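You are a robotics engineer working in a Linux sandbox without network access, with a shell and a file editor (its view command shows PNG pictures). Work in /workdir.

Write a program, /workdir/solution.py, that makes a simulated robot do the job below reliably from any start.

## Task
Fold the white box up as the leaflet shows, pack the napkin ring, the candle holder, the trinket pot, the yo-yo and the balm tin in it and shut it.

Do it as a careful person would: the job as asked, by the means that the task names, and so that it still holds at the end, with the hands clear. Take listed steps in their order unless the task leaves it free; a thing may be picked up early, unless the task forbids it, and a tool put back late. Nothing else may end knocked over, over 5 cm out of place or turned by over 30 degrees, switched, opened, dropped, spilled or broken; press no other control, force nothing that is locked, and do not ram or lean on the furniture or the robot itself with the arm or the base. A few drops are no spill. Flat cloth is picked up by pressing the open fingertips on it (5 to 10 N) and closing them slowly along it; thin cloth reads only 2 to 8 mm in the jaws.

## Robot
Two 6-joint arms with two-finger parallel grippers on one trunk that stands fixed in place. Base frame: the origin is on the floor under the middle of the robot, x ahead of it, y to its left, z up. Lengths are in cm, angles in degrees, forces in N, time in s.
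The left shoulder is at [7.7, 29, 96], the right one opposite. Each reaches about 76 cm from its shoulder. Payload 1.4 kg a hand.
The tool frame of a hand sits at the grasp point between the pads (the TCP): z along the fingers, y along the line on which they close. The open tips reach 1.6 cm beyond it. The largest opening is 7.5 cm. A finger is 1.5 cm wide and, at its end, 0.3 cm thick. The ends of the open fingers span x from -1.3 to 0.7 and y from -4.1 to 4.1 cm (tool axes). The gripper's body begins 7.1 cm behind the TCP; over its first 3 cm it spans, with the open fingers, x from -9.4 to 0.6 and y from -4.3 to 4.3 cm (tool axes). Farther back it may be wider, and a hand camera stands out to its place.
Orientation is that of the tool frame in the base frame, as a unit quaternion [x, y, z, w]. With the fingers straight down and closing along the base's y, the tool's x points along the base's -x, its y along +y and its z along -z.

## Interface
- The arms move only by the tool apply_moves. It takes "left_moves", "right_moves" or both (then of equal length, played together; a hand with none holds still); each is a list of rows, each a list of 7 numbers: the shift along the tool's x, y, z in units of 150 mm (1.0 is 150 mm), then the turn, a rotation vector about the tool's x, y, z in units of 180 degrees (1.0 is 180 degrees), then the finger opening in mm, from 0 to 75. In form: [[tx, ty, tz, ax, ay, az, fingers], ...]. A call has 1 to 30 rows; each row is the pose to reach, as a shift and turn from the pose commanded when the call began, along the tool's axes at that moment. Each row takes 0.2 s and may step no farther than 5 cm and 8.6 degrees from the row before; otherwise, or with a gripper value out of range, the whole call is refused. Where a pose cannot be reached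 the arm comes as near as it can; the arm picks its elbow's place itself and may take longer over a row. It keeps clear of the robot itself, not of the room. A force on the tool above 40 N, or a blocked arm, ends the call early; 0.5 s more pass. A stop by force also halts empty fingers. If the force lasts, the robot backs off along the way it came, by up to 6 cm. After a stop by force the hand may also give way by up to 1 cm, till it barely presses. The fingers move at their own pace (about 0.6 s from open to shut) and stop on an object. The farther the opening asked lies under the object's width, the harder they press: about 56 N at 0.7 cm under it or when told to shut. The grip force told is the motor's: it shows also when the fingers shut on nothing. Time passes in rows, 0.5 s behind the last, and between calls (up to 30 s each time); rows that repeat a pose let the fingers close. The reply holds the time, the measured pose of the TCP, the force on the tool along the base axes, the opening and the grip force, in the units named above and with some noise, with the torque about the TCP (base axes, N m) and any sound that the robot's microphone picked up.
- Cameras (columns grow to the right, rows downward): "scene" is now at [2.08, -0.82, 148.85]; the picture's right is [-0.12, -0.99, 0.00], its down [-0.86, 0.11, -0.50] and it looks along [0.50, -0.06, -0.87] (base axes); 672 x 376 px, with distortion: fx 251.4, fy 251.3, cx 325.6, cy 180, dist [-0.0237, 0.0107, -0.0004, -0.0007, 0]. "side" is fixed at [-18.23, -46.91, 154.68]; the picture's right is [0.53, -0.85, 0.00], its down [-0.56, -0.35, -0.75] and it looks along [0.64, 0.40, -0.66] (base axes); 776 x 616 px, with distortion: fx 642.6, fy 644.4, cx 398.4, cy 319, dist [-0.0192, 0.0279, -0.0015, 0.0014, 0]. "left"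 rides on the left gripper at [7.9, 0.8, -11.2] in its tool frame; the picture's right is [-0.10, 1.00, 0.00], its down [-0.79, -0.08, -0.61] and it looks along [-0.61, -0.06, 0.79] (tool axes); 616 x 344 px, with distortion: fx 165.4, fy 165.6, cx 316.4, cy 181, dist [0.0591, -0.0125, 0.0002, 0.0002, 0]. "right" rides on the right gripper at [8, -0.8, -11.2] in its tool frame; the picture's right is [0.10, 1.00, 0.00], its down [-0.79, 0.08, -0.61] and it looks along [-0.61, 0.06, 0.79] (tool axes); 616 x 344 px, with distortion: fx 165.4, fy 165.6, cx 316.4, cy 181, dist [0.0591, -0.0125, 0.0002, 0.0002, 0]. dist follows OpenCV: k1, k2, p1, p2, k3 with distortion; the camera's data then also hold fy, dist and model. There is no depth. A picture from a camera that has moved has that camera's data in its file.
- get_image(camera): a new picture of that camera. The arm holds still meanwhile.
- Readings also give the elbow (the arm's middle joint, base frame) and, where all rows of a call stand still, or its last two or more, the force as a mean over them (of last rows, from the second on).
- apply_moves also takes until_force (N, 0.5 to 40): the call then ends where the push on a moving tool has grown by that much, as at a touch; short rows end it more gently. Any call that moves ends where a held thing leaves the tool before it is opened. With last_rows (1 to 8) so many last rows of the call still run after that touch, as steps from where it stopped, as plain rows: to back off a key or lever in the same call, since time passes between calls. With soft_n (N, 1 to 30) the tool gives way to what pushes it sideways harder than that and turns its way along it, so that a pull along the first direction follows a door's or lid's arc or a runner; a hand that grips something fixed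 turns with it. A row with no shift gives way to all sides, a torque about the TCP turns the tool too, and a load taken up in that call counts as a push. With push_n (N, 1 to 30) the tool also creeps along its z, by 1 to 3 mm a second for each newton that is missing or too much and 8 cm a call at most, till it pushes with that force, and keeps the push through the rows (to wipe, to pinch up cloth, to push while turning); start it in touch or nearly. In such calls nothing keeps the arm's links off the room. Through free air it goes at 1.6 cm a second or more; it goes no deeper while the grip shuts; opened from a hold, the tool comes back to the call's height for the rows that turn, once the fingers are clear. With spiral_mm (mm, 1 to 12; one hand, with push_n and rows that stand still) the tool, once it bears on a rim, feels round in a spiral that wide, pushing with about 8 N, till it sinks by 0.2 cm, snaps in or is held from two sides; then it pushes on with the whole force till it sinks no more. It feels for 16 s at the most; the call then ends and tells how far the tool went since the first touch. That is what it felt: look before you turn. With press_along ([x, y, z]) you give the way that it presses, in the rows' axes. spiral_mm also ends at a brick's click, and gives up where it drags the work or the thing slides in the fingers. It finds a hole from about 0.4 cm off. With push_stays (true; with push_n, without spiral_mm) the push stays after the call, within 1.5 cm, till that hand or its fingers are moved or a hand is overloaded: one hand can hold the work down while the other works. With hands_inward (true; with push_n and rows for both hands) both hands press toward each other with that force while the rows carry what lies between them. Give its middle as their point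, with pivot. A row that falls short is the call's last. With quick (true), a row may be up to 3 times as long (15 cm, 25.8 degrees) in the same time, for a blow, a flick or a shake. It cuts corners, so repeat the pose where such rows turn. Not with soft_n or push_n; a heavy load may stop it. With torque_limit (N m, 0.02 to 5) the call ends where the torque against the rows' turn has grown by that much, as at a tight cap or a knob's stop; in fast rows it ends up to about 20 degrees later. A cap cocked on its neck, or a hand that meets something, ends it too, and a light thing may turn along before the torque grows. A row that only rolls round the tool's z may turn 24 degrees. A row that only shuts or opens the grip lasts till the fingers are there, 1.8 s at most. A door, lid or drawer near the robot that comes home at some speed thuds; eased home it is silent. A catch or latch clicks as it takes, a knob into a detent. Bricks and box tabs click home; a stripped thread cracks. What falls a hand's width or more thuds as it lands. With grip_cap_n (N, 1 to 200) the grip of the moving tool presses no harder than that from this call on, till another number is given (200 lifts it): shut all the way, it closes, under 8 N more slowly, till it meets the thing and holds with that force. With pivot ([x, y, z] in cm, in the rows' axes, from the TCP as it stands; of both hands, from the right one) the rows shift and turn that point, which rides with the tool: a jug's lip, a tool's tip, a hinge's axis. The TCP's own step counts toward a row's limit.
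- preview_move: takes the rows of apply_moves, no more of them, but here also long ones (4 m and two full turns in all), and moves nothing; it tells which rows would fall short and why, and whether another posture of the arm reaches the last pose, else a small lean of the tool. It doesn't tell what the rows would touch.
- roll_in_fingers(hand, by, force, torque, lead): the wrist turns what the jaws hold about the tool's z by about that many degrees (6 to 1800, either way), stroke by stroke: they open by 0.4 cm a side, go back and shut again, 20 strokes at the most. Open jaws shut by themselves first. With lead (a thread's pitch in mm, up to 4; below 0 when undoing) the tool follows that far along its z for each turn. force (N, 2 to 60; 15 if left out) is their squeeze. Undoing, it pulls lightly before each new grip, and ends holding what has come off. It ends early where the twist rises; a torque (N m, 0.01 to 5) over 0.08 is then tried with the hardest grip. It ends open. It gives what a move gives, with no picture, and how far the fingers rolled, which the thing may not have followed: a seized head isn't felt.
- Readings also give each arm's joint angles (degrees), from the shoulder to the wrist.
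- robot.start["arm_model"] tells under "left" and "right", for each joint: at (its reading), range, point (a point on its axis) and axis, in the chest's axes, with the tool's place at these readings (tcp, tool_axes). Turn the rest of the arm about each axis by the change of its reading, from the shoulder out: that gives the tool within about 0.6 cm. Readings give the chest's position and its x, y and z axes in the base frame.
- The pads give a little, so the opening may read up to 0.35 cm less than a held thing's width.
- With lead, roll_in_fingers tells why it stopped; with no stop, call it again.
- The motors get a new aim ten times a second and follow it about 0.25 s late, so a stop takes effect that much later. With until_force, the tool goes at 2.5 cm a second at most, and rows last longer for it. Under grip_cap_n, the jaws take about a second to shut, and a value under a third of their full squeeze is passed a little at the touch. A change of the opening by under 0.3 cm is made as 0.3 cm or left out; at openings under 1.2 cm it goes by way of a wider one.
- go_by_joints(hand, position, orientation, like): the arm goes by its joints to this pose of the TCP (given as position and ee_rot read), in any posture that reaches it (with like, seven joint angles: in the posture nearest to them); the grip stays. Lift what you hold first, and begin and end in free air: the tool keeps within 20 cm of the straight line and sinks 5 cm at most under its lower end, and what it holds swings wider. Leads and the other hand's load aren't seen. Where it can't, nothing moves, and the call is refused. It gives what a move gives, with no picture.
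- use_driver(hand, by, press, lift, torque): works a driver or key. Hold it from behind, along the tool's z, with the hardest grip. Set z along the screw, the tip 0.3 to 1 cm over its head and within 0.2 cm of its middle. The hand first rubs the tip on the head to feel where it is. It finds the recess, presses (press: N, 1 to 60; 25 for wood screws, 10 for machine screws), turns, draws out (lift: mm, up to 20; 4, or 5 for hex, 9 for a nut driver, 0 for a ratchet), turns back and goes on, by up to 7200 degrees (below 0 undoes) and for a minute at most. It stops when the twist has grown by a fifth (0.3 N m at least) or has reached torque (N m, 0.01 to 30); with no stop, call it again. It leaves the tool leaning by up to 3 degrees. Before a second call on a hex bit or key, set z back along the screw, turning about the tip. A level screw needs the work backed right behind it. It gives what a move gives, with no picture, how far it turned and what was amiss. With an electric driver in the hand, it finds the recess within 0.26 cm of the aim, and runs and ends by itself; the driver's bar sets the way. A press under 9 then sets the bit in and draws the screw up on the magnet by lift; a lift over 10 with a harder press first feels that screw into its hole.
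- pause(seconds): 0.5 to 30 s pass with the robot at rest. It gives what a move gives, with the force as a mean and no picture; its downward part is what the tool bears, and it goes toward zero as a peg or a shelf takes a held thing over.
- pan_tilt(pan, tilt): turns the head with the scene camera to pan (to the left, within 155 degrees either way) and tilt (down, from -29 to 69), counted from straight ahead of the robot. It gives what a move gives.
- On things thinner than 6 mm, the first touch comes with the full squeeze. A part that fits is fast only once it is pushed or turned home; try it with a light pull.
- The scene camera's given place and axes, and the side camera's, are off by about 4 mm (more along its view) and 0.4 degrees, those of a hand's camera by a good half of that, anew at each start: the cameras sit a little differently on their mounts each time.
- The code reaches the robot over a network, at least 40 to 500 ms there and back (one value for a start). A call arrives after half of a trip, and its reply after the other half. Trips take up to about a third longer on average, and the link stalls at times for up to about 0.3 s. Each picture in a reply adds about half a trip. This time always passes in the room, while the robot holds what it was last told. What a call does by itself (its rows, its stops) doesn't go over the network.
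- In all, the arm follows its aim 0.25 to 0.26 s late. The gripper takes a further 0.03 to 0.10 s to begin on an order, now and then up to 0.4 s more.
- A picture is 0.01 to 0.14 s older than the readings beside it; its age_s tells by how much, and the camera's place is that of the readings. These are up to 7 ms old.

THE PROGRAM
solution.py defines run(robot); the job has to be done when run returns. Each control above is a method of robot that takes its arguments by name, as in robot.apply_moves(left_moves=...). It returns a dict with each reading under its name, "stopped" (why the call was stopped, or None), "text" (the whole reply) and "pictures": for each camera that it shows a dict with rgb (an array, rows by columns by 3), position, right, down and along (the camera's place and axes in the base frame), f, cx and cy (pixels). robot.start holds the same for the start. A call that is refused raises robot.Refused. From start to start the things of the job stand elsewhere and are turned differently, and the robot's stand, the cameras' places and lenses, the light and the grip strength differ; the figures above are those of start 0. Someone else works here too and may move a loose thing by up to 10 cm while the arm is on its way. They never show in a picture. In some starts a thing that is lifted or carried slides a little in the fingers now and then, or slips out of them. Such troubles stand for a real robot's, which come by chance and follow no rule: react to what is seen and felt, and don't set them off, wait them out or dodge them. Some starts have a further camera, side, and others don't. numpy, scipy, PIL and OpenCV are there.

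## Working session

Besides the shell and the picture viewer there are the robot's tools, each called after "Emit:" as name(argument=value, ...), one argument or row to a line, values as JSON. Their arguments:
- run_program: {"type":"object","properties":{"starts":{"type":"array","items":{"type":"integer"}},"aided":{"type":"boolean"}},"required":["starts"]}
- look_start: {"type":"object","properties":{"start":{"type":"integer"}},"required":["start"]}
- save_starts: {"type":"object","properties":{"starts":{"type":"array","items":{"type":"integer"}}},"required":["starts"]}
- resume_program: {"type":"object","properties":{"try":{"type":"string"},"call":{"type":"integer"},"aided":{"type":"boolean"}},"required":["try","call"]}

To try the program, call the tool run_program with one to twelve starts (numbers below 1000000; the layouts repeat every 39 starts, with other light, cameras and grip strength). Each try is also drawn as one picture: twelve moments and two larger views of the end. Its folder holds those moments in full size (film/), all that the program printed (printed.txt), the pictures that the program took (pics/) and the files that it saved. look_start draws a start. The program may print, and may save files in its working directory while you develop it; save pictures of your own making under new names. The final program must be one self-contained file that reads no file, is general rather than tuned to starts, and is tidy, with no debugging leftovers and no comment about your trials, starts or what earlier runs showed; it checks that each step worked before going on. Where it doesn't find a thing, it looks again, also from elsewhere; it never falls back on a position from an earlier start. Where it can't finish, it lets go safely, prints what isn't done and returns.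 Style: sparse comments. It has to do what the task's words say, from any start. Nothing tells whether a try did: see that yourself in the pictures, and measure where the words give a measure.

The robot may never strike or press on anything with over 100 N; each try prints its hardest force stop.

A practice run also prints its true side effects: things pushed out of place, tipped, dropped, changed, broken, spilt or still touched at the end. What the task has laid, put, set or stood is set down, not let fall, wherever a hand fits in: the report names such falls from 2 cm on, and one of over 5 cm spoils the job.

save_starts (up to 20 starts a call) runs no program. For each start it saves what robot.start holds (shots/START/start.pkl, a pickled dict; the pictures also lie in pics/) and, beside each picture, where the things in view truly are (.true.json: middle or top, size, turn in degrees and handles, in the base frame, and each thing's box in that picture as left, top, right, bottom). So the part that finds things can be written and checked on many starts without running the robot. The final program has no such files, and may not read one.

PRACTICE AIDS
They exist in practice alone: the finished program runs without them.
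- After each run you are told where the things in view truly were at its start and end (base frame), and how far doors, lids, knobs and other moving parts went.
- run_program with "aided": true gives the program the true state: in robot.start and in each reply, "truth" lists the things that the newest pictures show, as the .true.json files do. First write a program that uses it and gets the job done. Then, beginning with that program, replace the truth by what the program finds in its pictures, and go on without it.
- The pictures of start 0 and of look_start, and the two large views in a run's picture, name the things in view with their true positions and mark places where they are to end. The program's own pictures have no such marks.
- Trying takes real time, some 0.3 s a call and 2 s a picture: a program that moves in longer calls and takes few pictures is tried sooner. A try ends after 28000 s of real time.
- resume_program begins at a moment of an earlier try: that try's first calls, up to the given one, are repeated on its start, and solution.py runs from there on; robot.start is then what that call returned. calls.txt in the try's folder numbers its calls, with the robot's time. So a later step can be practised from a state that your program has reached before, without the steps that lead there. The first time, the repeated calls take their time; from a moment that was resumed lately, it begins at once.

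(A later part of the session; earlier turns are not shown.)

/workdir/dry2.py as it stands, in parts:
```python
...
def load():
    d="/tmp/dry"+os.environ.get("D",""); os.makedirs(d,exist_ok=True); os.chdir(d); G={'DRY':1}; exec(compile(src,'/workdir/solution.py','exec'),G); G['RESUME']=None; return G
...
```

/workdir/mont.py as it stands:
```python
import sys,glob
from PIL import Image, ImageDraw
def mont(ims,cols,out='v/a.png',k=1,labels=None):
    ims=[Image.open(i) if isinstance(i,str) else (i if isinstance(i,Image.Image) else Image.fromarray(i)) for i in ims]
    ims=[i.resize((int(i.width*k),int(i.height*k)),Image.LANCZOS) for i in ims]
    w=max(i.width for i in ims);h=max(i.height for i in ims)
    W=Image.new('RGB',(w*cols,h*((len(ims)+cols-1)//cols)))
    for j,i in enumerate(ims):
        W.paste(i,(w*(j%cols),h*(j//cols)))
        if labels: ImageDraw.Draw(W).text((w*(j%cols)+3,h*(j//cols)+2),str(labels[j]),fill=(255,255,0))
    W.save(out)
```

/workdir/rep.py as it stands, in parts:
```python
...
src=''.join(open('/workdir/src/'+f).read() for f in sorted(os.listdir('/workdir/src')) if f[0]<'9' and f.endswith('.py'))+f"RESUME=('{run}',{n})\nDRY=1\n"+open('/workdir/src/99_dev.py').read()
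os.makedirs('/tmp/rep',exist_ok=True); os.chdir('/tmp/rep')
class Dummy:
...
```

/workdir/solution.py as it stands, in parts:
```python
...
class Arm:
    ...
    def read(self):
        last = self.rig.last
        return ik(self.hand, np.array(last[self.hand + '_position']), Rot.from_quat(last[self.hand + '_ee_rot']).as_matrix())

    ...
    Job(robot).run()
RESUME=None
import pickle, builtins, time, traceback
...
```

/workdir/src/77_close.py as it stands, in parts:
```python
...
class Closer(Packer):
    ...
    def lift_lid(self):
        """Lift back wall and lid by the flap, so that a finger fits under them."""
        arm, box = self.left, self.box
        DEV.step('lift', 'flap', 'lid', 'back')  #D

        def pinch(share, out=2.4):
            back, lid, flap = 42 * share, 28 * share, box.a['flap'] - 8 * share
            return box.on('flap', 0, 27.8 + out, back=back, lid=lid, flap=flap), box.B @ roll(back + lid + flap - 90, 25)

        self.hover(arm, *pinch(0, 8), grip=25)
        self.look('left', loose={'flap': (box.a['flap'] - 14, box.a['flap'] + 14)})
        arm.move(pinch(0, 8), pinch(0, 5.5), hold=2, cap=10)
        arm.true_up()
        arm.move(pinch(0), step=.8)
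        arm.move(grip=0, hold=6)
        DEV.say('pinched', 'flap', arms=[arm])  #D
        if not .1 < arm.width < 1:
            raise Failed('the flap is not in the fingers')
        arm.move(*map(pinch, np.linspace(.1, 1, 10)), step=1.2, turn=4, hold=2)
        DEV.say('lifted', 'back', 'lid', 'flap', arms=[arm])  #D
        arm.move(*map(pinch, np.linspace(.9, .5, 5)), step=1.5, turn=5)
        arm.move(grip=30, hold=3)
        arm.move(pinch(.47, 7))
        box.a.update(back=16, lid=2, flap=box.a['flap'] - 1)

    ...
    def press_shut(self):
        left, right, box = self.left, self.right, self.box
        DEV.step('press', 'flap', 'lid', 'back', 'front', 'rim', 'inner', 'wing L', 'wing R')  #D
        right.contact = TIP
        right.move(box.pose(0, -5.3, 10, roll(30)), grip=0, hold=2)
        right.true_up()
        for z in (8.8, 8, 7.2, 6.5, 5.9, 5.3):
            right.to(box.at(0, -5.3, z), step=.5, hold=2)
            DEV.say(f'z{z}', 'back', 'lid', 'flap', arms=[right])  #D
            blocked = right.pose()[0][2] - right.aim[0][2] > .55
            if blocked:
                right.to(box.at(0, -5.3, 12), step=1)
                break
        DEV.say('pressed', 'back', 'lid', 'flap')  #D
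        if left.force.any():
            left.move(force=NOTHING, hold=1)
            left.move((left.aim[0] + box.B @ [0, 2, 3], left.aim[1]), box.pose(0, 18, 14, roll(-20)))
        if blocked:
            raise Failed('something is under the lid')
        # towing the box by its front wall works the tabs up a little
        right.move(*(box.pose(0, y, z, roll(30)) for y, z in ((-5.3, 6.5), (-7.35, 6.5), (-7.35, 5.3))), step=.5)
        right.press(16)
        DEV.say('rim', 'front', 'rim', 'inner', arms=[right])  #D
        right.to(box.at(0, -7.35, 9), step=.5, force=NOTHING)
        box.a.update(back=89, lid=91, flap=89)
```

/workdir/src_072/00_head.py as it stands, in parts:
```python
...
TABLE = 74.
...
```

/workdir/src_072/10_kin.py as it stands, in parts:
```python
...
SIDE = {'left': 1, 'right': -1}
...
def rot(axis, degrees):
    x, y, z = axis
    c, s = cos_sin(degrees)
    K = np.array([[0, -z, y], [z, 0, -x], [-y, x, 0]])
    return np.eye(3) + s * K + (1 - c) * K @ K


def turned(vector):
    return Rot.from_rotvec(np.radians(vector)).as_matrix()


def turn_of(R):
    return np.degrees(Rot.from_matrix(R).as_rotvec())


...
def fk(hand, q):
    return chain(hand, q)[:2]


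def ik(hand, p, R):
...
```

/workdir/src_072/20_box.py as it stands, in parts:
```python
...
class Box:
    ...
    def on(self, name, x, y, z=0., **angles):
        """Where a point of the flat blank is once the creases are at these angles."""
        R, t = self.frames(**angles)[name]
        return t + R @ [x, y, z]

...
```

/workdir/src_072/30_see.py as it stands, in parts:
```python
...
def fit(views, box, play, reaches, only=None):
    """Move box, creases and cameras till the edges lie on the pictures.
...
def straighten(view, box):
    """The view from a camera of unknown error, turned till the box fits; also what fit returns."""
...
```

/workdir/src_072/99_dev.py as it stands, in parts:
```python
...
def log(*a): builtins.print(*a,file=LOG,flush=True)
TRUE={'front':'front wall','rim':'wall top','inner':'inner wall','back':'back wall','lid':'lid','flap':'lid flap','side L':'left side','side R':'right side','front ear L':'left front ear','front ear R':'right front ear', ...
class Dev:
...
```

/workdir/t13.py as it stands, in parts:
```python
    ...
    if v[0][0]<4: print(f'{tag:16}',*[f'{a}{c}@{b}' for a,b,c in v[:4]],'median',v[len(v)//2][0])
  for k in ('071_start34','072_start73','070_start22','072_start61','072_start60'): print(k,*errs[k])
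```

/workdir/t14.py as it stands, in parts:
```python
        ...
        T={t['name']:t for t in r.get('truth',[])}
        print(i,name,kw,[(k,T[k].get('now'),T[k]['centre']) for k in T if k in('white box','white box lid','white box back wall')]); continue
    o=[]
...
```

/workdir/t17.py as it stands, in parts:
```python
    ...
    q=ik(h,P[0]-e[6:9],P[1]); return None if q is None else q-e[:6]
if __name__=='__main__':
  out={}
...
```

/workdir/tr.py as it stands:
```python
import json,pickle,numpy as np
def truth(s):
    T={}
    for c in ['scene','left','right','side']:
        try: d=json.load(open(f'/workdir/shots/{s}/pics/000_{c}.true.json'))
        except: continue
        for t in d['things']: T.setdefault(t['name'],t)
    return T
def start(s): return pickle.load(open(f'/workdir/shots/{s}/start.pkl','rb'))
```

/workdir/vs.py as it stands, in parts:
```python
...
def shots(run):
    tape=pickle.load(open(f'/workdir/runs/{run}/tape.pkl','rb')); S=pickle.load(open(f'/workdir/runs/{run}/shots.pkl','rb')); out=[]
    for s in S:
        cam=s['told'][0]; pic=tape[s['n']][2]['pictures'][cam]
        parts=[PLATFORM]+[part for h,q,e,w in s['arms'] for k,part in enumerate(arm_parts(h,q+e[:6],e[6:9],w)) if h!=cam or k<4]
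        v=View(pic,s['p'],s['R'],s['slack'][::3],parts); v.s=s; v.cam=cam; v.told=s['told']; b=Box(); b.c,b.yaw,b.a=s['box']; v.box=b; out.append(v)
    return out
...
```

```bash
cd /workdir; cat > t22.py <<'EOF'
from vs import *
import sys
MID={'front wall':(0,-10.46),'wall top':(0,-13.355),'back wall':(0,10.46),'lid':(0,20.41),'lid flap':(0,29.92),'white box':(0,0)}
def true_box(T):
    P=np.array([MID[k] for k in MID if k in T]); Q=np.array([T[k]['centre'][:2] for k in MID if k in T])
    f=lambda x:(P@rot(Z,x[2])[:2,:2].T+x[:2]-Q).ravel()
    r=least_squares(f,[*T['white box']['centre'][:2],T['white box']['yaw']]); return r.x,abs(r.fun).max(),len(P)
def data(run):
    tape=pickle.load(open(f'runs/{run}/tape.pkl','rb')); out=[]
    for v in shots(run):
        if v.cam=='scene' or v.box.a['side L']>50 or not v.s['tag'].startswith(('steady','pick','learn','pry','drag')): continue
        T={t['name'].replace('white box ',''):t for t in tape[v.s['n']][2].get('truth',[])}
        if 'white box' not in T: continue
        x,res,n=true_box(T)
        w,share,count,H=straighten(v,v.box); sd=np.sqrt(np.diag(np.linalg.inv(H))[17:])
        if share<.9 or count<100 or res>.15 or n<3: continue
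        B=rot(Z,x[2])@v.box.B.T; p=B@(w.p-v.box.c)+[*x[:2],TABLE]; R=B@w.R
        cam,q,p0,R0=v.told; t0,A0=fk(cam,q); A=R@R0.T@A0; t=p-A@((p0-t0)@A0)
        out.append((cam,q,t,A,sd,v.s['tag'],v.s['n']))
    return out
if __name__=='__main__':
  for run in sys.argv[2:]:
    for cam,q,t,A,sd,tag,n in data(run):
        if cam!=sys.argv[1]: continue
        t0,A0=fk(cam,q); k=ik(cam,t,A)
        print(f'{n:3} {tag[:7]:7}',q.round(0),'dq',None if k is None else (k-q).round(1),'dp',(t-t0).round(1),'dR',turn_of(A@A0.T).round(1),'tool',turn_of(A0.T@A).round(1))
EOF
python3 t22.py right 073_start112 071_start34 073_start93 | cut -c1-180
```

```text
 20 learn r [ 59.  30.  92.  25. 114.  32.] dq [ 4.3 -4.   3.9 -6.5  4.3  4. ] dp [-1.9  2.4  2.5] dR [ 6.8 -5.1 -1.1] tool [-2.8 -7.2  3.9]
 23 learn r [ 41.  39.  87.  29.  60. -39.] dq [  3.4  -7.4  10.5 -13.3   3.2   3.7] dp [-1.4  1.8  2. ] dR [ 4.8 -7.  -1. ] tool [ 5.7 -5.1 -3.8]
 26 learn r [33. 45. 82. 30. 54. 44.] dq [  2.8  -7.5  11.5 -14.1   3.    3.2] dp [-1.3  1.4  1.4] dR [ 3.5 -7.7 -1. ] tool [-3.8 -6.1 -4.6]
 29 learn r [ 45.  56.  51.  60.  80. -22.] dq [  3.2  -9.5  15.9 -15.4   2.4   3.4] dp [-1.3  2.1  1.1] dR [ 5.2 -6.8 -0.7] tool [ 4.3 -7.4 -1. ]
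 36 pick na [ 46.  18. 117.  31.  88.  -1.] dq [ 5.2 -5.   5.3 -9.3  3.3  4.9] dp [-0.9  2.8  1. ] dR [ 5.6 -7.1 -0.5] tool [ 1.4 -8.9 -0. ]
 48 pick yo [27. 57. 57. 42. 89. -1.] dq [  2.5  -9.9  17.  -15.8   2.2   2. ] dp [-0.9  1.6  1.7] dR [ 3.3 -8.1 -0.4] tool [ 1.1 -8.7 -0.2]
 60 pick ca [40. 48. 69. 49. 88. -2.] dq [  3.3  -7.6  11.8 -12.9   2.6   3.3] dp [-1.1  2.2  1.2] dR [ 4.7 -7.4 -0.6] tool [ 1.5 -8.6  0.1]
109 learn r [ 55.  32.  91.  31. 112.  30.] dq [ 4.  -4.3  4.5 -7.   3.5  4. ] dp [-1.5  2.4  2.1] dR [ 6.4 -5.6 -0.9] tool [-2.7 -7.3  3.5]
112 learn r [ 37.  33.  96.  30.  60. -41.] dq [  3.3  -7.3   9.8 -12.7   2.8   3.5] dp [-1.1  1.7  1.7] dR [ 4.5 -7.3 -0.7] tool [ 5.8 -5.  -4. ]
115 learn r [25. 38. 94. 32. 50. 35.] dq [  2.3  -7.4  10.5 -13.3   2.3   2.8] dp [-1.  1.  1.] dR [ 2.4 -8.2 -0.6] tool [-2.7 -6.2 -5.2]
118 learn r [ 45.  57.  50.  61.  80. -22.] dq [  3.2  -9.8  16.5 -15.7   2.4   3.2] dp [-1.3  2.1  1.1] dR [ 5.2 -6.9 -0.5] tool [ 4.3 -7.4 -1.2]
201 steady  [ 45.  67.  40.  47.  69. -26.] dq [  2.9 -12.8  19.6 -20.    3.2   2.6] dp [-0.5  2.8  4.1] dR [ 7.9 -9.4 -0.8] tool [ 6.3 -9.8 -4.1]
213 steady  [ 45.  69.  37.  48.  69. -26.] dq [  2.9 -13.5  19.6 -20.8   3.1   2.5] dp [-0.1  3.2  5.1] dR [  9.2 -10.5  -0.9] tool [  6.8 -11.3  -4.6]
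225 steady  [ 45.  70.  36.  49.  69. -26.] dq [  2.8 -14.2  20.5 -21.5   3.1   2.6] dp [0.  3.3 5.4] dR [  9.4 -10.8  -0.9] tool [  7.  -11.6  -4.8]
237 steady  [ 45.  70.  35.  49.  69. -26.] dq [  2.9 -14.2  19.8 -21.5   3.1   2.6] dp [0.2 3.6 5.9] dR [ 10.1 -11.3  -0.8] tool [  7.2 -12.4  -5. ]
249 steady  [ 45.  70.  36.  49.  69. -26.] dq [  2.9 -14.3  19.5 -21.2   3.1   2.6] dp [0.2 3.6 6.1] dR [ 10.1 -11.3  -0.9] tool [  7.4 -12.3  -5.1]
261 steady  [ 45.  69.  36.  49.  69. -26.] dq [  2.9 -14.1  20.9 -21.6   3.1   2.6] dp [-0.2  3.2  5. ] dR [  9.2 -10.5  -0.9] tool [  6.8 -11.3  -4.7]
273 steady  [ 45.  68.  38.  48.  69. -26.] dq [  2.9 -13.2  19.5 -20.4   3.1   2.6] dp [-0.3  3.1  4.7] dR [  8.7 -10.   -0.9] tool [  6.5 -10.7  -4.4]
 20 learn r [ 59.  30.  92.  25. 114.  32.] dq [ 4.2 -4.2  4.4 -7.1  3.9  3.3] dp [-1.8  2.2  2.4] dR [ 6.6 -5.2 -0.5] tool [-3.  -7.1  3.2]
 23 learn r [ 41.  39.  87.  29.  60. -39.] dq [  3.3  -7.2  10.3 -13.2   3.1   3.1] dp [-1.3  1.7  1.9] dR [ 4.7 -7.2 -0.6] tool [ 5.7 -5.1 -4.2]
 26 learn r [33. 45. 83. 30. 54. 45.] dq [  2.7  -7.7  12.  -14.5   2.9   2.8] dp [-1.4  1.3  1.3] dR [ 3.6 -7.9 -0.6] tool [-3.9 -6.  -5.1]
 29 learn r [ 45.  56.  52.  59.  80. -21.] dq [  3.1  -9.5  16.  -15.4   2.4   2.9] dp [-1.3  2.   1. ] dR [ 5.1 -6.9 -0.3] tool [ 4.2 -7.3 -1.4]
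 36 pick na [ 46.  19. 117.  31.  88.  -1.] dq [ 5.  -5.5  6.1 -9.4  3.1  4.3] dp [-1.   2.4  1. ] dR [ 5.4 -7.1 -0.1] tool [ 1.4 -8.8 -0.5]
 48 pick yo [27. 57. 55. 43. 88. -0.] dq [  2.2 -10.2  17.6 -16.    2.1   1.5] dp [-0.9  1.4  1.6] dR [ 3.1 -8.  -0. ] tool [ 0.9 -8.6 -0.6]
 60 pick ca [40. 49. 69. 49. 88. -1.] dq [  3.2  -7.6  12.  -13.    2.4   2.5] dp [-1.   2.   1.1] dR [ 4.6 -7.4  0. ] tool [ 1.4 -8.6 -0.6]
 72 pick ba [34. 66. 45. 30. 88.  0.] dq [  2.2 -12.   20.6 -18.5   2.9   1.5] dp [-1.   1.4  3.3] dR [ 4.8 -8.6 -0.9] tool [ 1.2 -9.8 -0.3]
 74 pick ba [34. 60. 58. 23. 88.  0.] dq [  2.3  -9.   16.2 -15.5   2.9   1.5] dp [-1.3  1.2  2.3] dR [ 3.9 -7.4 -0.8] tool [ 1.2 -8.4 -0.3]
 84 pick ba [34. 66. 46. 29. 88. -0.] dq [  2.3 -11.7  20.3 -18.4   3.1   1.5] dp [-1.   1.4  3.3] dR [ 4.7 -8.7 -0.9] tool [ 1.4 -9.8 -0.2]
 86 pick ba [34. 61. 58. 23. 88. -0.] dq [  2.5  -9.   16.3 -15.6   3.1   1.6] dp [-1.4  1.3  2.3] dR [ 3.8 -7.4 -0.8] tool [ 1.3 -8.3 -0.3]
 96 pick ba [34. 67. 46. 30. 88. -0.] dq [  2.2 -11.9  20.4 -18.4   3.    1.5] dp [-0.9  1.4  3.4] dR [ 4.8 -8.8 -0.9] tool [ 1.4 -9.9 -0.2]
 98 pick ba [34. 60. 58. 24. 88. -0.] dq [  2.3  -9.   16.1 -15.4   3.    1.6] dp [-1.2  1.2  2.3] dR [ 3.8 -7.5 -0.9] tool [ 1.5 -8.3 -0.2]
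108 pick ba [34. 67. 45. 30. 88. -0.] dq [  2.3 -11.9  20.2 -18.5   3.    1.5] dp [-0.8  1.5  3.5] dR [ 5.  -9.  -0.9] tool [  1.3 -10.2  -0.2]
110 pick ba [34. 59. 62. 22. 88. -0.] dq [  2.5  -8.7  15.8 -14.9   3.1   1.6] dp [-1.5  1.1  2.1] dR [ 3.6 -7.1 -0.8] tool [ 1.4 -7.9 -0.3]
120 pick ba [34. 67. 46. 30. 88. -0.] dq [  2.3 -11.5  20.2 -18.2   3.    1.6] dp [-1.   1.4  3.1] dR [ 4.6 -8.5 -0.9] tool [ 1.4 -9.6 -0.2]
133 pick ba [34. 63. 51. 27. 88. -0.] dq [  2.3 -10.6  19.1 -17.    3.    1.5] dp [-1.4  1.1  2.5] dR [ 4.  -7.6 -0.9] tool [ 1.3 -8.5 -0.2]
147 pick ba [34. 64. 50. 27. 88. -0.] dq [  2.3 -10.8  19.5 -17.3   3.1   1.6] dp [-1.4  1.1  2.5] dR [ 4.  -7.6 -0.9] tool [ 1.4 -8.6 -0.1]
 20 learn r [ 59.  30.  92.  25. 114.  32.] dq [-3.5  1.5 -1.5  5.7 -2.5 -1. ] dp [ 1.  -2.8 -1.3] dR [-4.2  4.7 -1.4] tool [ 2.7  5.8 -0.4]
 23 learn r [ 46.  30.  98.  16.  65. -37.] dq [-3.3  3.5 -5.5 11.  -2.3 -0.8] dp [ 0.4 -2.6 -1.4] dR [-4.9  7.4 -1.5] tool [-4.6  5.1  5.7]
 26 learn r [32. 34. 98. 14. 53. 36.] dq [-2.6  4.3 -6.8 11.6 -1.6 -0.3] dp [ 0.5 -1.7 -0.9] dR [-3.4  8.4 -1.6] tool [3.1 4.9 7.1]
 29 learn r [ 50.  52.  57.  43.  82. -23.] dq [-2.8  4.8 -8.4 11.4 -1.8 -0.2] dp [ 0.5 -2.8 -1. ] dR [-4.8  6.3 -1.9] tool [-3.4  6.5  3.5]
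 36 learn r [34. 22. 83. 68. 90. 10.] dq [-3.   4.8 -6.4  8.4 -0.8 -0.6] dp [ 0.2 -1.9  0.1] dR [-3.   6.1 -2.4] tool [0.6 6.8 2.5]
 38 learn r [16. 31. 89. 81. 89.  1.] dq [-1.8  6.4 -9.7  9.7  0.1  0.7] dp [ 0.8 -0.7  1.3] dR [-2.   6.2 -2.4] tool [-0.5  6.4  2.5]
 53 pick ca [ 21.  33. 113.  60.  75.  19.] dq [-2.6  4.3 -7.6 10.4  1.2  0.1] dp [ 1.  -1.   1.7] dR [-3.4  6.3 -2.2] tool [1.9 5.9 4.1]
 65 pick yo [ 50.  17. 117.  17.  91.  -1.] dq [-4.4  2.7 -3.1  7.6 -2.6 -1.3] dp [ 0.5 -2.8 -1. ] dR [-4.2  6.2 -2.1] tool [-1.   7.2  2.7]
108 learn r [ 59.  23. 102.  14. 113.  28.] dq [-3.9  1.5 -1.3  5.7 -3.2 -0.9] dp [ 1.1 -2.8 -1.7] dR [-4.1  5.  -1.2] tool [ 2.3  6.2 -0.2]
111 learn r [ 40.  25. 105.  14.  61. -45.] dq [-3.3  4.  -6.  11.3 -2.3 -0.9] dp [ 0.3 -2.4 -1.4] dR [-4.3  7.9 -1.4] tool [-5.1  4.3  6.2]
114 learn r [ 26.  31. 103.  16.  51.  30.] dq [-2.4  4.4 -6.9 11.5 -1.4 -0.2] dp [ 0.4 -1.5 -0.6] dR [-2.7  8.5 -1.6] tool [2.4 5.  7.2]
117 learn r [ 50.  50.  61.  41.  82. -23.] dq [-2.9  4.6 -7.9 11.2 -1.8 -0.3] dp [ 0.5 -2.8 -1. ] dR [-4.8  6.3 -1.9] tool [-3.5  6.5  3.5]
240 steady  [ 52.  48.  73.  15.  73. -25.] dq [-2.9  3.8 -6.5 11.2 -2.6  0. ] dp [ 0.8 -2.7 -1.9] dR [-5.3  6.9 -1.3] tool [-3.7  6.4  4.8]
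```

```bash
cd /workdir; cat > t23.py <<'EOF'
from t22 import *
D={}
for d in sorted(glob.glob('runs/07[0-3]_start*')):
    st=int(d.split('start')[1])
    if st%39 in D or not glob.glob(d+'/shots.pkl'): continue
    t0=pickle.load(open(d+'/tape.pkl','rb'))[0][2]
    D[st%39]=(d[5:],data(d[5:]),{h:np.delete(t0[h+'_joint angles'],2) for h in SIDE})
    pickle.dump(D,open('truecal.pkl','wb'))
print(len(D))
EOF
time timeout 570 python3 t23.py
```

```text
34
real	3m35.742s
user	3m30.939s
sys	0m4.114s
```

```bash
cd /workdir; cat > t24.py <<'EOF'
from vs import *
D=pickle.load(open('truecal.pkl','rb'))
CAM={'left':np.array([7.9,.8,-11.2]),'right':np.array([8,-.8,-11.2])}
def fitone(h,rows):
    def mis(x):
        o=[x/np.r_[np.repeat([3,6,5,.2,.25],3)]]
        for _,q,t,A,sd,tag,n in rows:
            p,R=fk(h,q+x[:6]); pc=p+x[6:9]+R@(CAM[h]+x[9:12]); Rc=R@turned(x[12:])
            o.append((t+A@CAM[h]-pc)/np.hypot(sd[:3],.08)); o.append(turn_of(A@Rc.T)/np.hypot(sd[3:],.15))
        return np.concatenate(o)
    r=least_squares(mis,np.zeros(15),loss='soft_l1',f_scale=2); return r.x,np.sqrt(np.mean(r.fun[15:]**2)),np.sqrt(np.diag(np.linalg.inv(r.jac.T@r.jac)))
F={}
for k in sorted(D):
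    run,rows,q0=D[k]
    for h in SIDE:
        R_=[r for r in rows if r[0]==h and r[1][2]>47]
        x,rms,sd=fitone(h,R_); F[k,h]=x,q0[h]
        d=fk(h,q0[h]+x[:6])[0]-fk(h,q0[h])[0]
        print(f'{k:2} {h[0]} n{len(R_):2} rms {rms:.2f}',x[:6].round(1),'shift',x[6:9].round(1),'start off',(d+x[6:9]).round(1),'start',fk(h,q0[h])[0].round(0))
print(sd); pickle.dump(F,open('truefit.pkl','wb'))
EOF
python3 t24.py
```

```text
 0 l n23 rms 0.98 [-0.3 -0.4  0.5  1.3 -1.  -3.9] shift [ 0.6 -0.2 -0.3] start off [-0.1  0.4 -0.2] start [31. 12. 99.]
 0 r n11 rms 0.51 [ 0.2  0.7  0.1 -3.4  0.6 -4.4] shift [-1.4  0.1  0.7] start off [-0.3 -1.1  0.1] start [ 32. -53.  95.]
 2 l n24 rms 0.97 [-0.2 -0.3  0.8  0.2 -0.6  0.5] shift [ 0.6  0.  -0. ] start off [ 0.2  0.1 -0.1] start [35. 19. 95.]
 2 r n12 rms 0.60 [-0.1  0.4  0.5  3.1  0.4 -1.4] shift [1.4 0.  0.4] start off [-0.1  0.5  0.3] start [ 28. -43.  95.]
 3 l n25 rms 0.95 [ 0.9 -0.8  1.3 -0.   3.1  1.1] shift [ 0.3 -0.2 -0.3] start off [ 0.2  0.4 -0.5] start [27.  5. 98.]
 3 r n10 rms 0.50 [-0.2  0.3  0.9 -1.4 -0.1  1.5] shift [-0.1 -0.2  0.6] start off [ 0.1 -0.1  0.1] start [ 33. -22.  95.]
 4 l n27 rms 0.83 [-0.2 -0.4  0.3 -0.3 -0.3 -1.4] shift [ 0.1 -0.1 -0.3] start off [ 0.2  0.1 -0.3] start [34. 20. 97.]
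 4 r n12 rms 0.60 [ 0.1  0.6 -0.2  0.7  0.4  0.9] shift [ 0.3 -0.2  0.4] start off [ 0.1 -0.2  0.3] start [ 28. -43.  99.]
 5 l n23 rms 1.11 [ 0.3 -0.2  1.   2.2  1.2  0.2] shift [ 1.2 -0.1 -0.1] start off [-0.1  0.6 -0.2] start [36. 16. 95.]
 5 r n13 rms 0.63 [ 0.4  0.3  0.7  0.2  2.1 -0.8] shift [0.3 0.1 0.4] start off [-0.2 -0.   0.1] start [ 34. -51.  95.]
 6 l n23 rms 0.87 [-0.4 -0.3  0.3  0.3 -0.6 -5.8] shift [-0.  -0.3 -0.3] start off [-0.1  0.3 -0.2] start [27.  4. 95.]
 6 r n10 rms 0.61 [ 0.   0.9  0.5  2.7  0.6 -2.6] shift [ 1.4 -0.   0.6] start off [ 0.1 -0.4  0.2] start [ 34. -30.  98.]
 7 l n21 rms 1.19 [-0.1 -0.2  0.4  0.3 -1.2  0.9] shift [ 0.2  0.3 -0.1] start off [-0.2 -0.1 -0.1] start [35. 25. 95.]
 7 r n11 rms 0.73 [-0.7  0.5  0.5  0.  -1.6 -4. ] shift [ 0.  -0.1  0.3] start off [-0.1 -0.2 -0.1] start [ 28. -43.  98.]
 8 l n17 rms 1.03 [-0.2 -0.3  0.4  1.9 -0.7  3.7] shift [ 0.6  0.5 -0.3] start off [-0.2  0.7 -0.2] start [ 26.   8. 100.]
 8 r n 9 rms 0.61 [-0.3  0.9  0.3  1.1 -0.1  2. ] shift [ 0.7 -0.2  0.5] start off [ 0.1 -0.4  0.1] start [ 33. -21.  95.]
11 l n26 rms 0.92 [-1.  -0.1  0.2 -4.2 -2.6  4.3] shift [-1.8  0.5  0.1] start off [-0.4 -0.9  0. ] start [32. 10. 98.]
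11 r n10 rms 0.66 [ 0.   0.1  0.8 -2.4  0.6 -2. ] shift [-0.7  0.1  0.5] start off [-0.1  0.   0. ] start [ 34. -20.  95.]
12 l n26 rms 0.92 [-0.1 -0.3  0.4  1.6 -0.1  2.5] shift [ 0.8  0.1 -0.2] start off [-0.   0.3 -0.2] start [29. 17. 99.]
12 r n12 rms 0.56 [-0.5  0.6  0.5 -2.7 -1.6 -2.4] shift [-0.9 -0.2  0.6] start off [ 0.  -0.5 -0.1] start [ 29. -42.  95.]
14 l n21 rms 1.15 [-0.4 -0.4  0.4 -1.8 -0.9  1.1] shift [-0.6 -0.1 -0.2] start off [-0.1 -0.4 -0.2] start [35. 18. 95.]
14 r n12 rms 0.67 [0.2 0.7 0.2 1.7 2.5 0.8] shift [0.6 0.2 0.3] start off [-0.4  0.   0.2] start [ 27. -44.  99.]
15 l n24 rms 0.79 [-0.4 -0.4  0.3 -1.8 -1.7  0.8] shift [-0.6  0.1 -0.2] start off [-0.2 -0.5 -0.2] start [30. 14. 99.]
15 r n13 rms 0.88 [ 0.3 -0.2  0.9  6.5 -0.5  2.7] shift [ 3.1 -0.6 -0.1] start off [ 0.  -1.2  0.3] start [ 36. -16.  95.]
16 l n24 rms 0.82 [ 0.1 -0.7  0.9  1.2 -0.2  3.7] shift [ 0.8  0.6 -0.3] start off [-0.   0.7 -0.2] start [32.  9. 95.]
16 r n11 rms 0.64 [-0.5  0.5 -0.2 -2.4 -1.7  2. ] shift [-1.1 -0.4  0.7] start off [-0.1  0.4  0.5] start [ 28. -19. 103.]
17 l n22 rms 0.80 [-0.2 -0.2  0.1  2.  -0.7  0.5] shift [ 0.7  0.4 -0.4] start off [-0.   0.8 -0.1] start [ 26.   9. 100.]
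17 r n11 rms 0.51 [ 0.1  0.6  0.1 -0.   1.6 -3.4] shift [0.1 0.3 0.4] start off [ 0.4 -0.3  0.1] start [ 29. -16. 102.]
18 l n19 rms 0.73 [ 0.7 -0.4  0.3 -5.   1.5 -0.4] shift [-1.9  0.2  0.1] start off [-0.3 -0.9 -0.1] start [32.  8. 95.]
18 r n10 rms 0.50 [ 0.3  0.5  0.7  1.2  1.8 -0.7] shift [0.8 0.1 0.5] start off [0.  0.3 0.2] start [ 23. -49. 101.]
19 l n25 rms 0.92 [ 0.5 -0.7  0.7  2.   2.2 -0.8] shift [ 1.2 -0.2 -0.6] start off [ 0.5  0.8 -0.4] start [32. 10. 95.]
19 r n10 rms 0.69 [-0.1  0.7  1.   2.4  0.1  3.6] shift [ 1.4 -0.4  0.5] start off [ 0.2 -0.8  0. ] start [ 29. -17. 100.]
20 l n22 rms 0.94 [-0.1 -0.8  1.1 -0.7  0.1  3.7] shift [ 0.1  0.4 -0.2] start off [-0.   0.3 -0.2] start [27.  5. 95.]
20 r n10 rms 0.65 [-0.7  0.7  0.2  3.9 -1.1 -4. ] shift [ 1.6 -0.   0.3] start off [ 0.2 -1.   0.3] start [ 29. -17. 100.]
21 l n23 rms 0.76 [ 0.4 -0.3  0.4 -3.8  1.5  1.3] shift [-1.3  0.1 -0.1] start off [ 0.  -0.6 -0.3] start [31. 12. 99.]
21 r n 9 rms 0.78 [ 0.2  0.4  0.5 -1.   1.5 -0.4] shift [-0.2  0.1  0.5] start off [ 0.2 -0.1  0. ] start [ 30. -15.  98.]
22 l n26 rms 0.80 [-0.9 -0.3  0.6  3.4 -1.2  1.3] shift [ 1.7  0.1 -0.3] start off [ 0.3  0.9 -0.1] start [ 31.  13. 101.]
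22 r n11 rms 0.71 [-0.2  1.1  0.2  3.1 -0.1 -2.3] shift [ 1.3 -0.1  0.3] start off [ 0.  -0.9 -0. ] start [ 35. -18.  95.]
23 l n23 rms 0.92 [-0.3 -0.1  0.4  2.7 -0.8  2.6] shift [ 1.3  0.1 -0.3] start off [ 0.1  0.3 -0.2] start [ 29.  16. 103.]
23 r n13 rms 0.55 [-0.4  0.2  0.9  2.4 -0.6 -1. ] shift [ 1.3 -0.3  0.4] start off [ 0.1 -1.1  0.1] start [ 31. -13.  95.]
24 l n17 rms 0.93 [ 0.5 -0.2 -0.3 -0.3  1.5  0.7] shift [-0.3  0.1 -0.4] start off [-0.   0.1 -0.2] start [36. 17. 95.]
24 r n10 rms 0.58 [ 0.5  0.3  0.   0.6  2.4 -3.9] shift [0.2 0.3 0.3] start off [ 0.1 -0.5  0.1] start [ 31. -12.  95.]
25 l n22 rms 0.93 [ 0.3 -0.3  0.8  1.9  1.5 -1.2] shift [ 1.2 -0.1 -0.2] start off [ 0.3  0.9 -0.3] start [31. 12. 95.]
25 r n12 rms 0.54 [-0.2  0.7  0.1 -4.5  0.3  0.1] shift [-1.8 -0.2  0.7] start off [-0.   0.4  0.1] start [ 29. -17.  99.]
26 l n26 rms 0.92 [-0.2 -0.2  0.3 -0.3 -0.3 -2.8] shift [ 0.1  0.  -0.1] start off [ 0.1  0.3 -0.1] start [36. 18. 95.]
26 r n13 rms 0.63 [-0.1  0.2  1.  -0.3  0.8  1.5] shift [0.3 0.1 0.5] start off [-0.1  0.1  0. ] start [ 26. -46.  99.]
27 l n27 rms 0.89 [ 0.6 -0.6  0.5  0.2  2.1 -2.5] shift [ 0.2 -0.1 -0.4] start off [ 0.1  0.5 -0.4] start [26.  9. 99.]
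27 r n11 rms 0.49 [ 0.3  0.5  0.5  2.9  1.7 -1. ] shift [1.4 0.2 0.2] start off [ 0.2 -0.8 -0. ] start [ 36. -16.  95.]
28 l n21 rms 0.98 [ 0.2 -0.3  1.   1.   1.   2.1] shift [ 0.9  0.2 -0.1] start off [ 0.3  0.5 -0.2] start [ 30.  14. 102.]
28 r n11 rms 0.50 [0.9 0.2 0.4 0.4 3.6 2.7] shift [0.2 0.1 0.4] start off [ 0.2 -0.4  0.1] start [ 30. -14. 102.]
29 l n17 rms 1.16 [-0.9 -0.2  0.2 -0.8 -2.2 -3.8] shift [-0.3 -0.2 -0.1] start off [-0.2 -0.2 -0. ] start [ 26.  10. 101.]
29 r n12 rms 0.53 [ 0.   0.8 -0.   3.3  0.7 -0.3] shift [ 1.3 -0.2  0.2] start off [0.  0.4 0. ] start [ 34. -51.  95.]
30 l n25 rms 0.83 [ 0.4 -0.3  0.5 -4.8  0.3 -0.5] shift [-1.9  0.1  0.1] start off [-0.1 -0.2 -0.2] start [ 30.  26. 103.]
30 r n13 rms 0.77 [ 0.   0.5  1.3  0.2 -0.2 -0.4] shift [ 0.8 -0.5  0.7] start off [ 0.3 -0.2  0. ] start [ 29. -41. 100.]
31 l n20 rms 0.84 [ 0.4 -0.3  0.2 -1.3  1.3 -0.1] shift [-0.5 -0.2 -0.1] start off [-0.  -0.3 -0.1] start [33.  8. 95.]
31 r n10 rms 0.57 [ 0.   0.6  1.1  0.9  0.9 -1.2] shift [0.9 0.1 0.6] start off [ 0.1 -0.5 -0. ] start [ 34. -20.  95.]
32 l n23 rms 0.89 [ 0.1 -0.3  1.2  1.3  0.5 -1.4] shift [ 1.3 -0.1 -0.1] start off [ 0.4  0.3 -0.3] start [36. 22. 99.]
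32 r n13 rms 0.67 [ 1.2 -0.1  0.8  0.   4.4 -0.3] shift [0.3 0.3 0.3] start off [ 0.4 -0.5 -0.1] start [ 32. -10.  98.]
33 l n26 rms 1.15 [ 0.1 -0.5  1.   1.3  0.8 -2.3] shift [ 1.1 -0.4 -0.2] start off [ 0.3  0.4 -0.3] start [30. 14. 99.]
33 r n12 rms 0.69 [-0.5  0.7 -0.1 -4.4 -0.4  0.7] shift [-2.  -0.1  0.6] start off [-0.4 -1.   0. ] start [ 28. -44.  95.]
34 l n 4 rms 0.63 [-1.1 -0.4  1.3 -0.5 -3.2 -2.3] shift [ 0.5 -0.1  0.1] start off [ 0.1 -0.2 -0.1] start [ 28.  18. 101.]
34 r n13 rms 0.77 [-0.1  0.7 -0.6 -8.5  1.3 -0.2] shift [-4.1 -0.3  1. ] start off [-0.9  1.9  0.5] start [ 26.  -9. 101.]
35 l n27 rms 0.83 [-0.6 -0.4  0.4 -0.6 -1.9  1.7] shift [ 0.   0.2 -0.3] start off [ 0.  -0.1 -0.2] start [36. 17. 95.]
35 r n12 rms 0.68 [-0.5  0.6  0.5 -1.3 -1.5 -1.5] shift [-0.4 -0.4  0.5] start off [-0.1 -0.2 -0. ] start [ 36. -16.  95.]
37 l n19 rms 0.88 [ 0.2 -0.2  0.3  1.7  1.5  2. ] shift [ 0.9 -0.3 -0.4] start off [ 0.4  0.3 -0.3] start [ 31.  12. 100.]
37 r n11 rms 0.58 [ 1.1  0.8  0.5 -0.3  4.3 -3.5] shift [0.2 0.4 0.8] start off [ 0.3 -0.6  0.2] start [ 33. -22.  95.]
38 l n21 rms 1.02 [-0.9 -0.5  1.1 -1.9 -3.   0.2] shift [-0.3  0.6  0.1] start off [-0.1  0.1 -0. ] start [32. 11. 95.]
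38 r n10 rms 0.67 [0.  0.6 0.1 3.4 1.6 1.6] shift [ 1.4 -0.1  0.3] start off [ 0.  -0.7  0.3] start [ 32. -23.  95.]
[0.18 0.37 0.6  0.62 0.13 0.3  0.17 0.15 0.31 0.07 0.08 0.11 0.12 0.1  0.24]
```

```bash
cd /workdir; cat > t25.py <<'EOF'
# replay a run's tape up to the end of the calibration and keep its sightings
import sys,pickle,os,re
D=pickle.load(open('truecal.pkl','rb')); out={}
os.makedirs('/tmp/rep',exist_ok=True); os.chdir('/tmp/rep')
runs=[D[k][0] for k in (15,18,30,25,33,11,20,0,22,32,28,38,2,6)]+['072_start73','073_start93']
for run in runs:
    src=open(f'/workdir/runs/{run}/solution.py').read().replace('RESUME=None',f"RESUME=('{run}',5000);STOP='pry inner';DRY=1")
    G={'__name__':'x'}; exec(src,G)
    class R:
        class Refused(Exception): pass
    G['run'](R()); rig=G['DEV'].rig
    out[run]=(rig.sightings,rig.box_places,rig.left.error,rig.right.error,rig.head_error); print(run,len(rig.sightings),G['DEV'].n,flush=True)
    pickle.dump(out,open('/workdir/sightings.pkl','wb'))
EOF
time timeout 570 python3 t25.py
```

```text
CRASH
072_start54 20 132
CRASH
070_start18 20 119
CRASH
071_start30 20 174
CRASH
071_start25 20 163
CRASH
071_start33 20 164
CRASH
070_start11 20 143
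CRASH
070_start20 20 138
CRASH
070_start0 20 162
CRASH
070_start22 20 164
CRASH
073_start110 20 156
CRASH
071_start28 20 141
CRASH
071_start38 20 138
CRASH
072_start41 20 173
CRASH
072_start45 20 132
CRASH
072_start73 20 146
CRASH
073_start93 20 140
real	4m42.699s
user	5m52.101s
sys	0m3.148s
```

```bash
cd /workdir; cat > t26.py <<'EOF'
from vs import *
SI=pickle.load(open('sightings.pkl','rb')); out={}
def true_box(T,box):
    names={'front wall':('front',0,-10.46),'back wall':('back',0,10.46),'lid':('lid',0,20.41),'lid flap':('flap',0,29.92),'white box':('floor',0,0),'left side':('side L',-10.21,0),'right side':('side R',10.21,0)}
    b=copy.deepcopy(box); b.c=np.array([0,0,74.]); b.yaw=0
    use=[k for k in names if k in T and (k not in('lid','lid flap') or box.a['back']<3) and (k!='lid flap' or box.a['flap']<3)]
    for k in use:
        if k!='white box' and k!='lid flap' and 'now' in T[k]: b.a[names[k][0]]=T[k]['now']
    P=np.array([b.on(*names[k])[:2] for k in use]); Q=np.array([T[k]['centre'][:2] for k in use])
    r=least_squares(lambda x:(P@rot(Z,x[2])[:2,:2].T+x[:2]-Q).ravel(),[*T['white box']['centre'][:2],T['white box']['yaw']]); return r.x,abs(r.fun).max(),np.ptp(P[:,1])
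for run in SI:
    tape=pickle.load(open(f'runs/{run}/tape.pkl','rb')); rows=[]
    for v in shots(run):
        if v.s['tag'].startswith(('over','tuck','press','lift','raise','survey','shift','pick')) : continue
        T={t['name'].replace('white box ',''):t for t in tape[v.s['n']][2].get('truth',[])}
        if 'white box' not in T: continue
        x,res,span=true_box(T,v.box)
        if res>.2 or span<18 or np.linalg.norm(x[:2]-v.box.c[:2])>2.5: continue
        w=copy.copy(v); w.slack=np.repeat([1.,2.],3); b=copy.deepcopy(v.box)
        share,count,H=fit([w],b,np.r_[.01,.01,.01,[4. if abs(a)>3 else .2 for a in list(b.a.values())[1:]]],[9,6,4,3,2,2]); sd=np.sqrt(np.diag(np.linalg.inv(H))[17:])
        if share<.9 or count<100: continue
        B=rot(Z,x[2])@b.B.T; rows.append((v.told,B@(w.p-b.c)+[*x[:2],TABLE],B@w.R,sd,v.s['tag'],x,v.s['n']))
    out[run]=rows; print(run,len(rows),flush=True); pickle.dump(out,open('later.pkl','wb'))
EOF
time timeout 570 python3 t26.py
```

```text
072_start54 117
070_start18 72
071_start30 80
071_start25 78
071_start33 92
070_start11 86
070_start20 84
070_start0 81
070_start22 89
073_start110 76
071_start28 78
071_start38 77
072_start41 87
072_start45 80
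072_start73 78
073_start93 107
real	1m44.424s
user	1m42.649s
sys	0m1.796s
```

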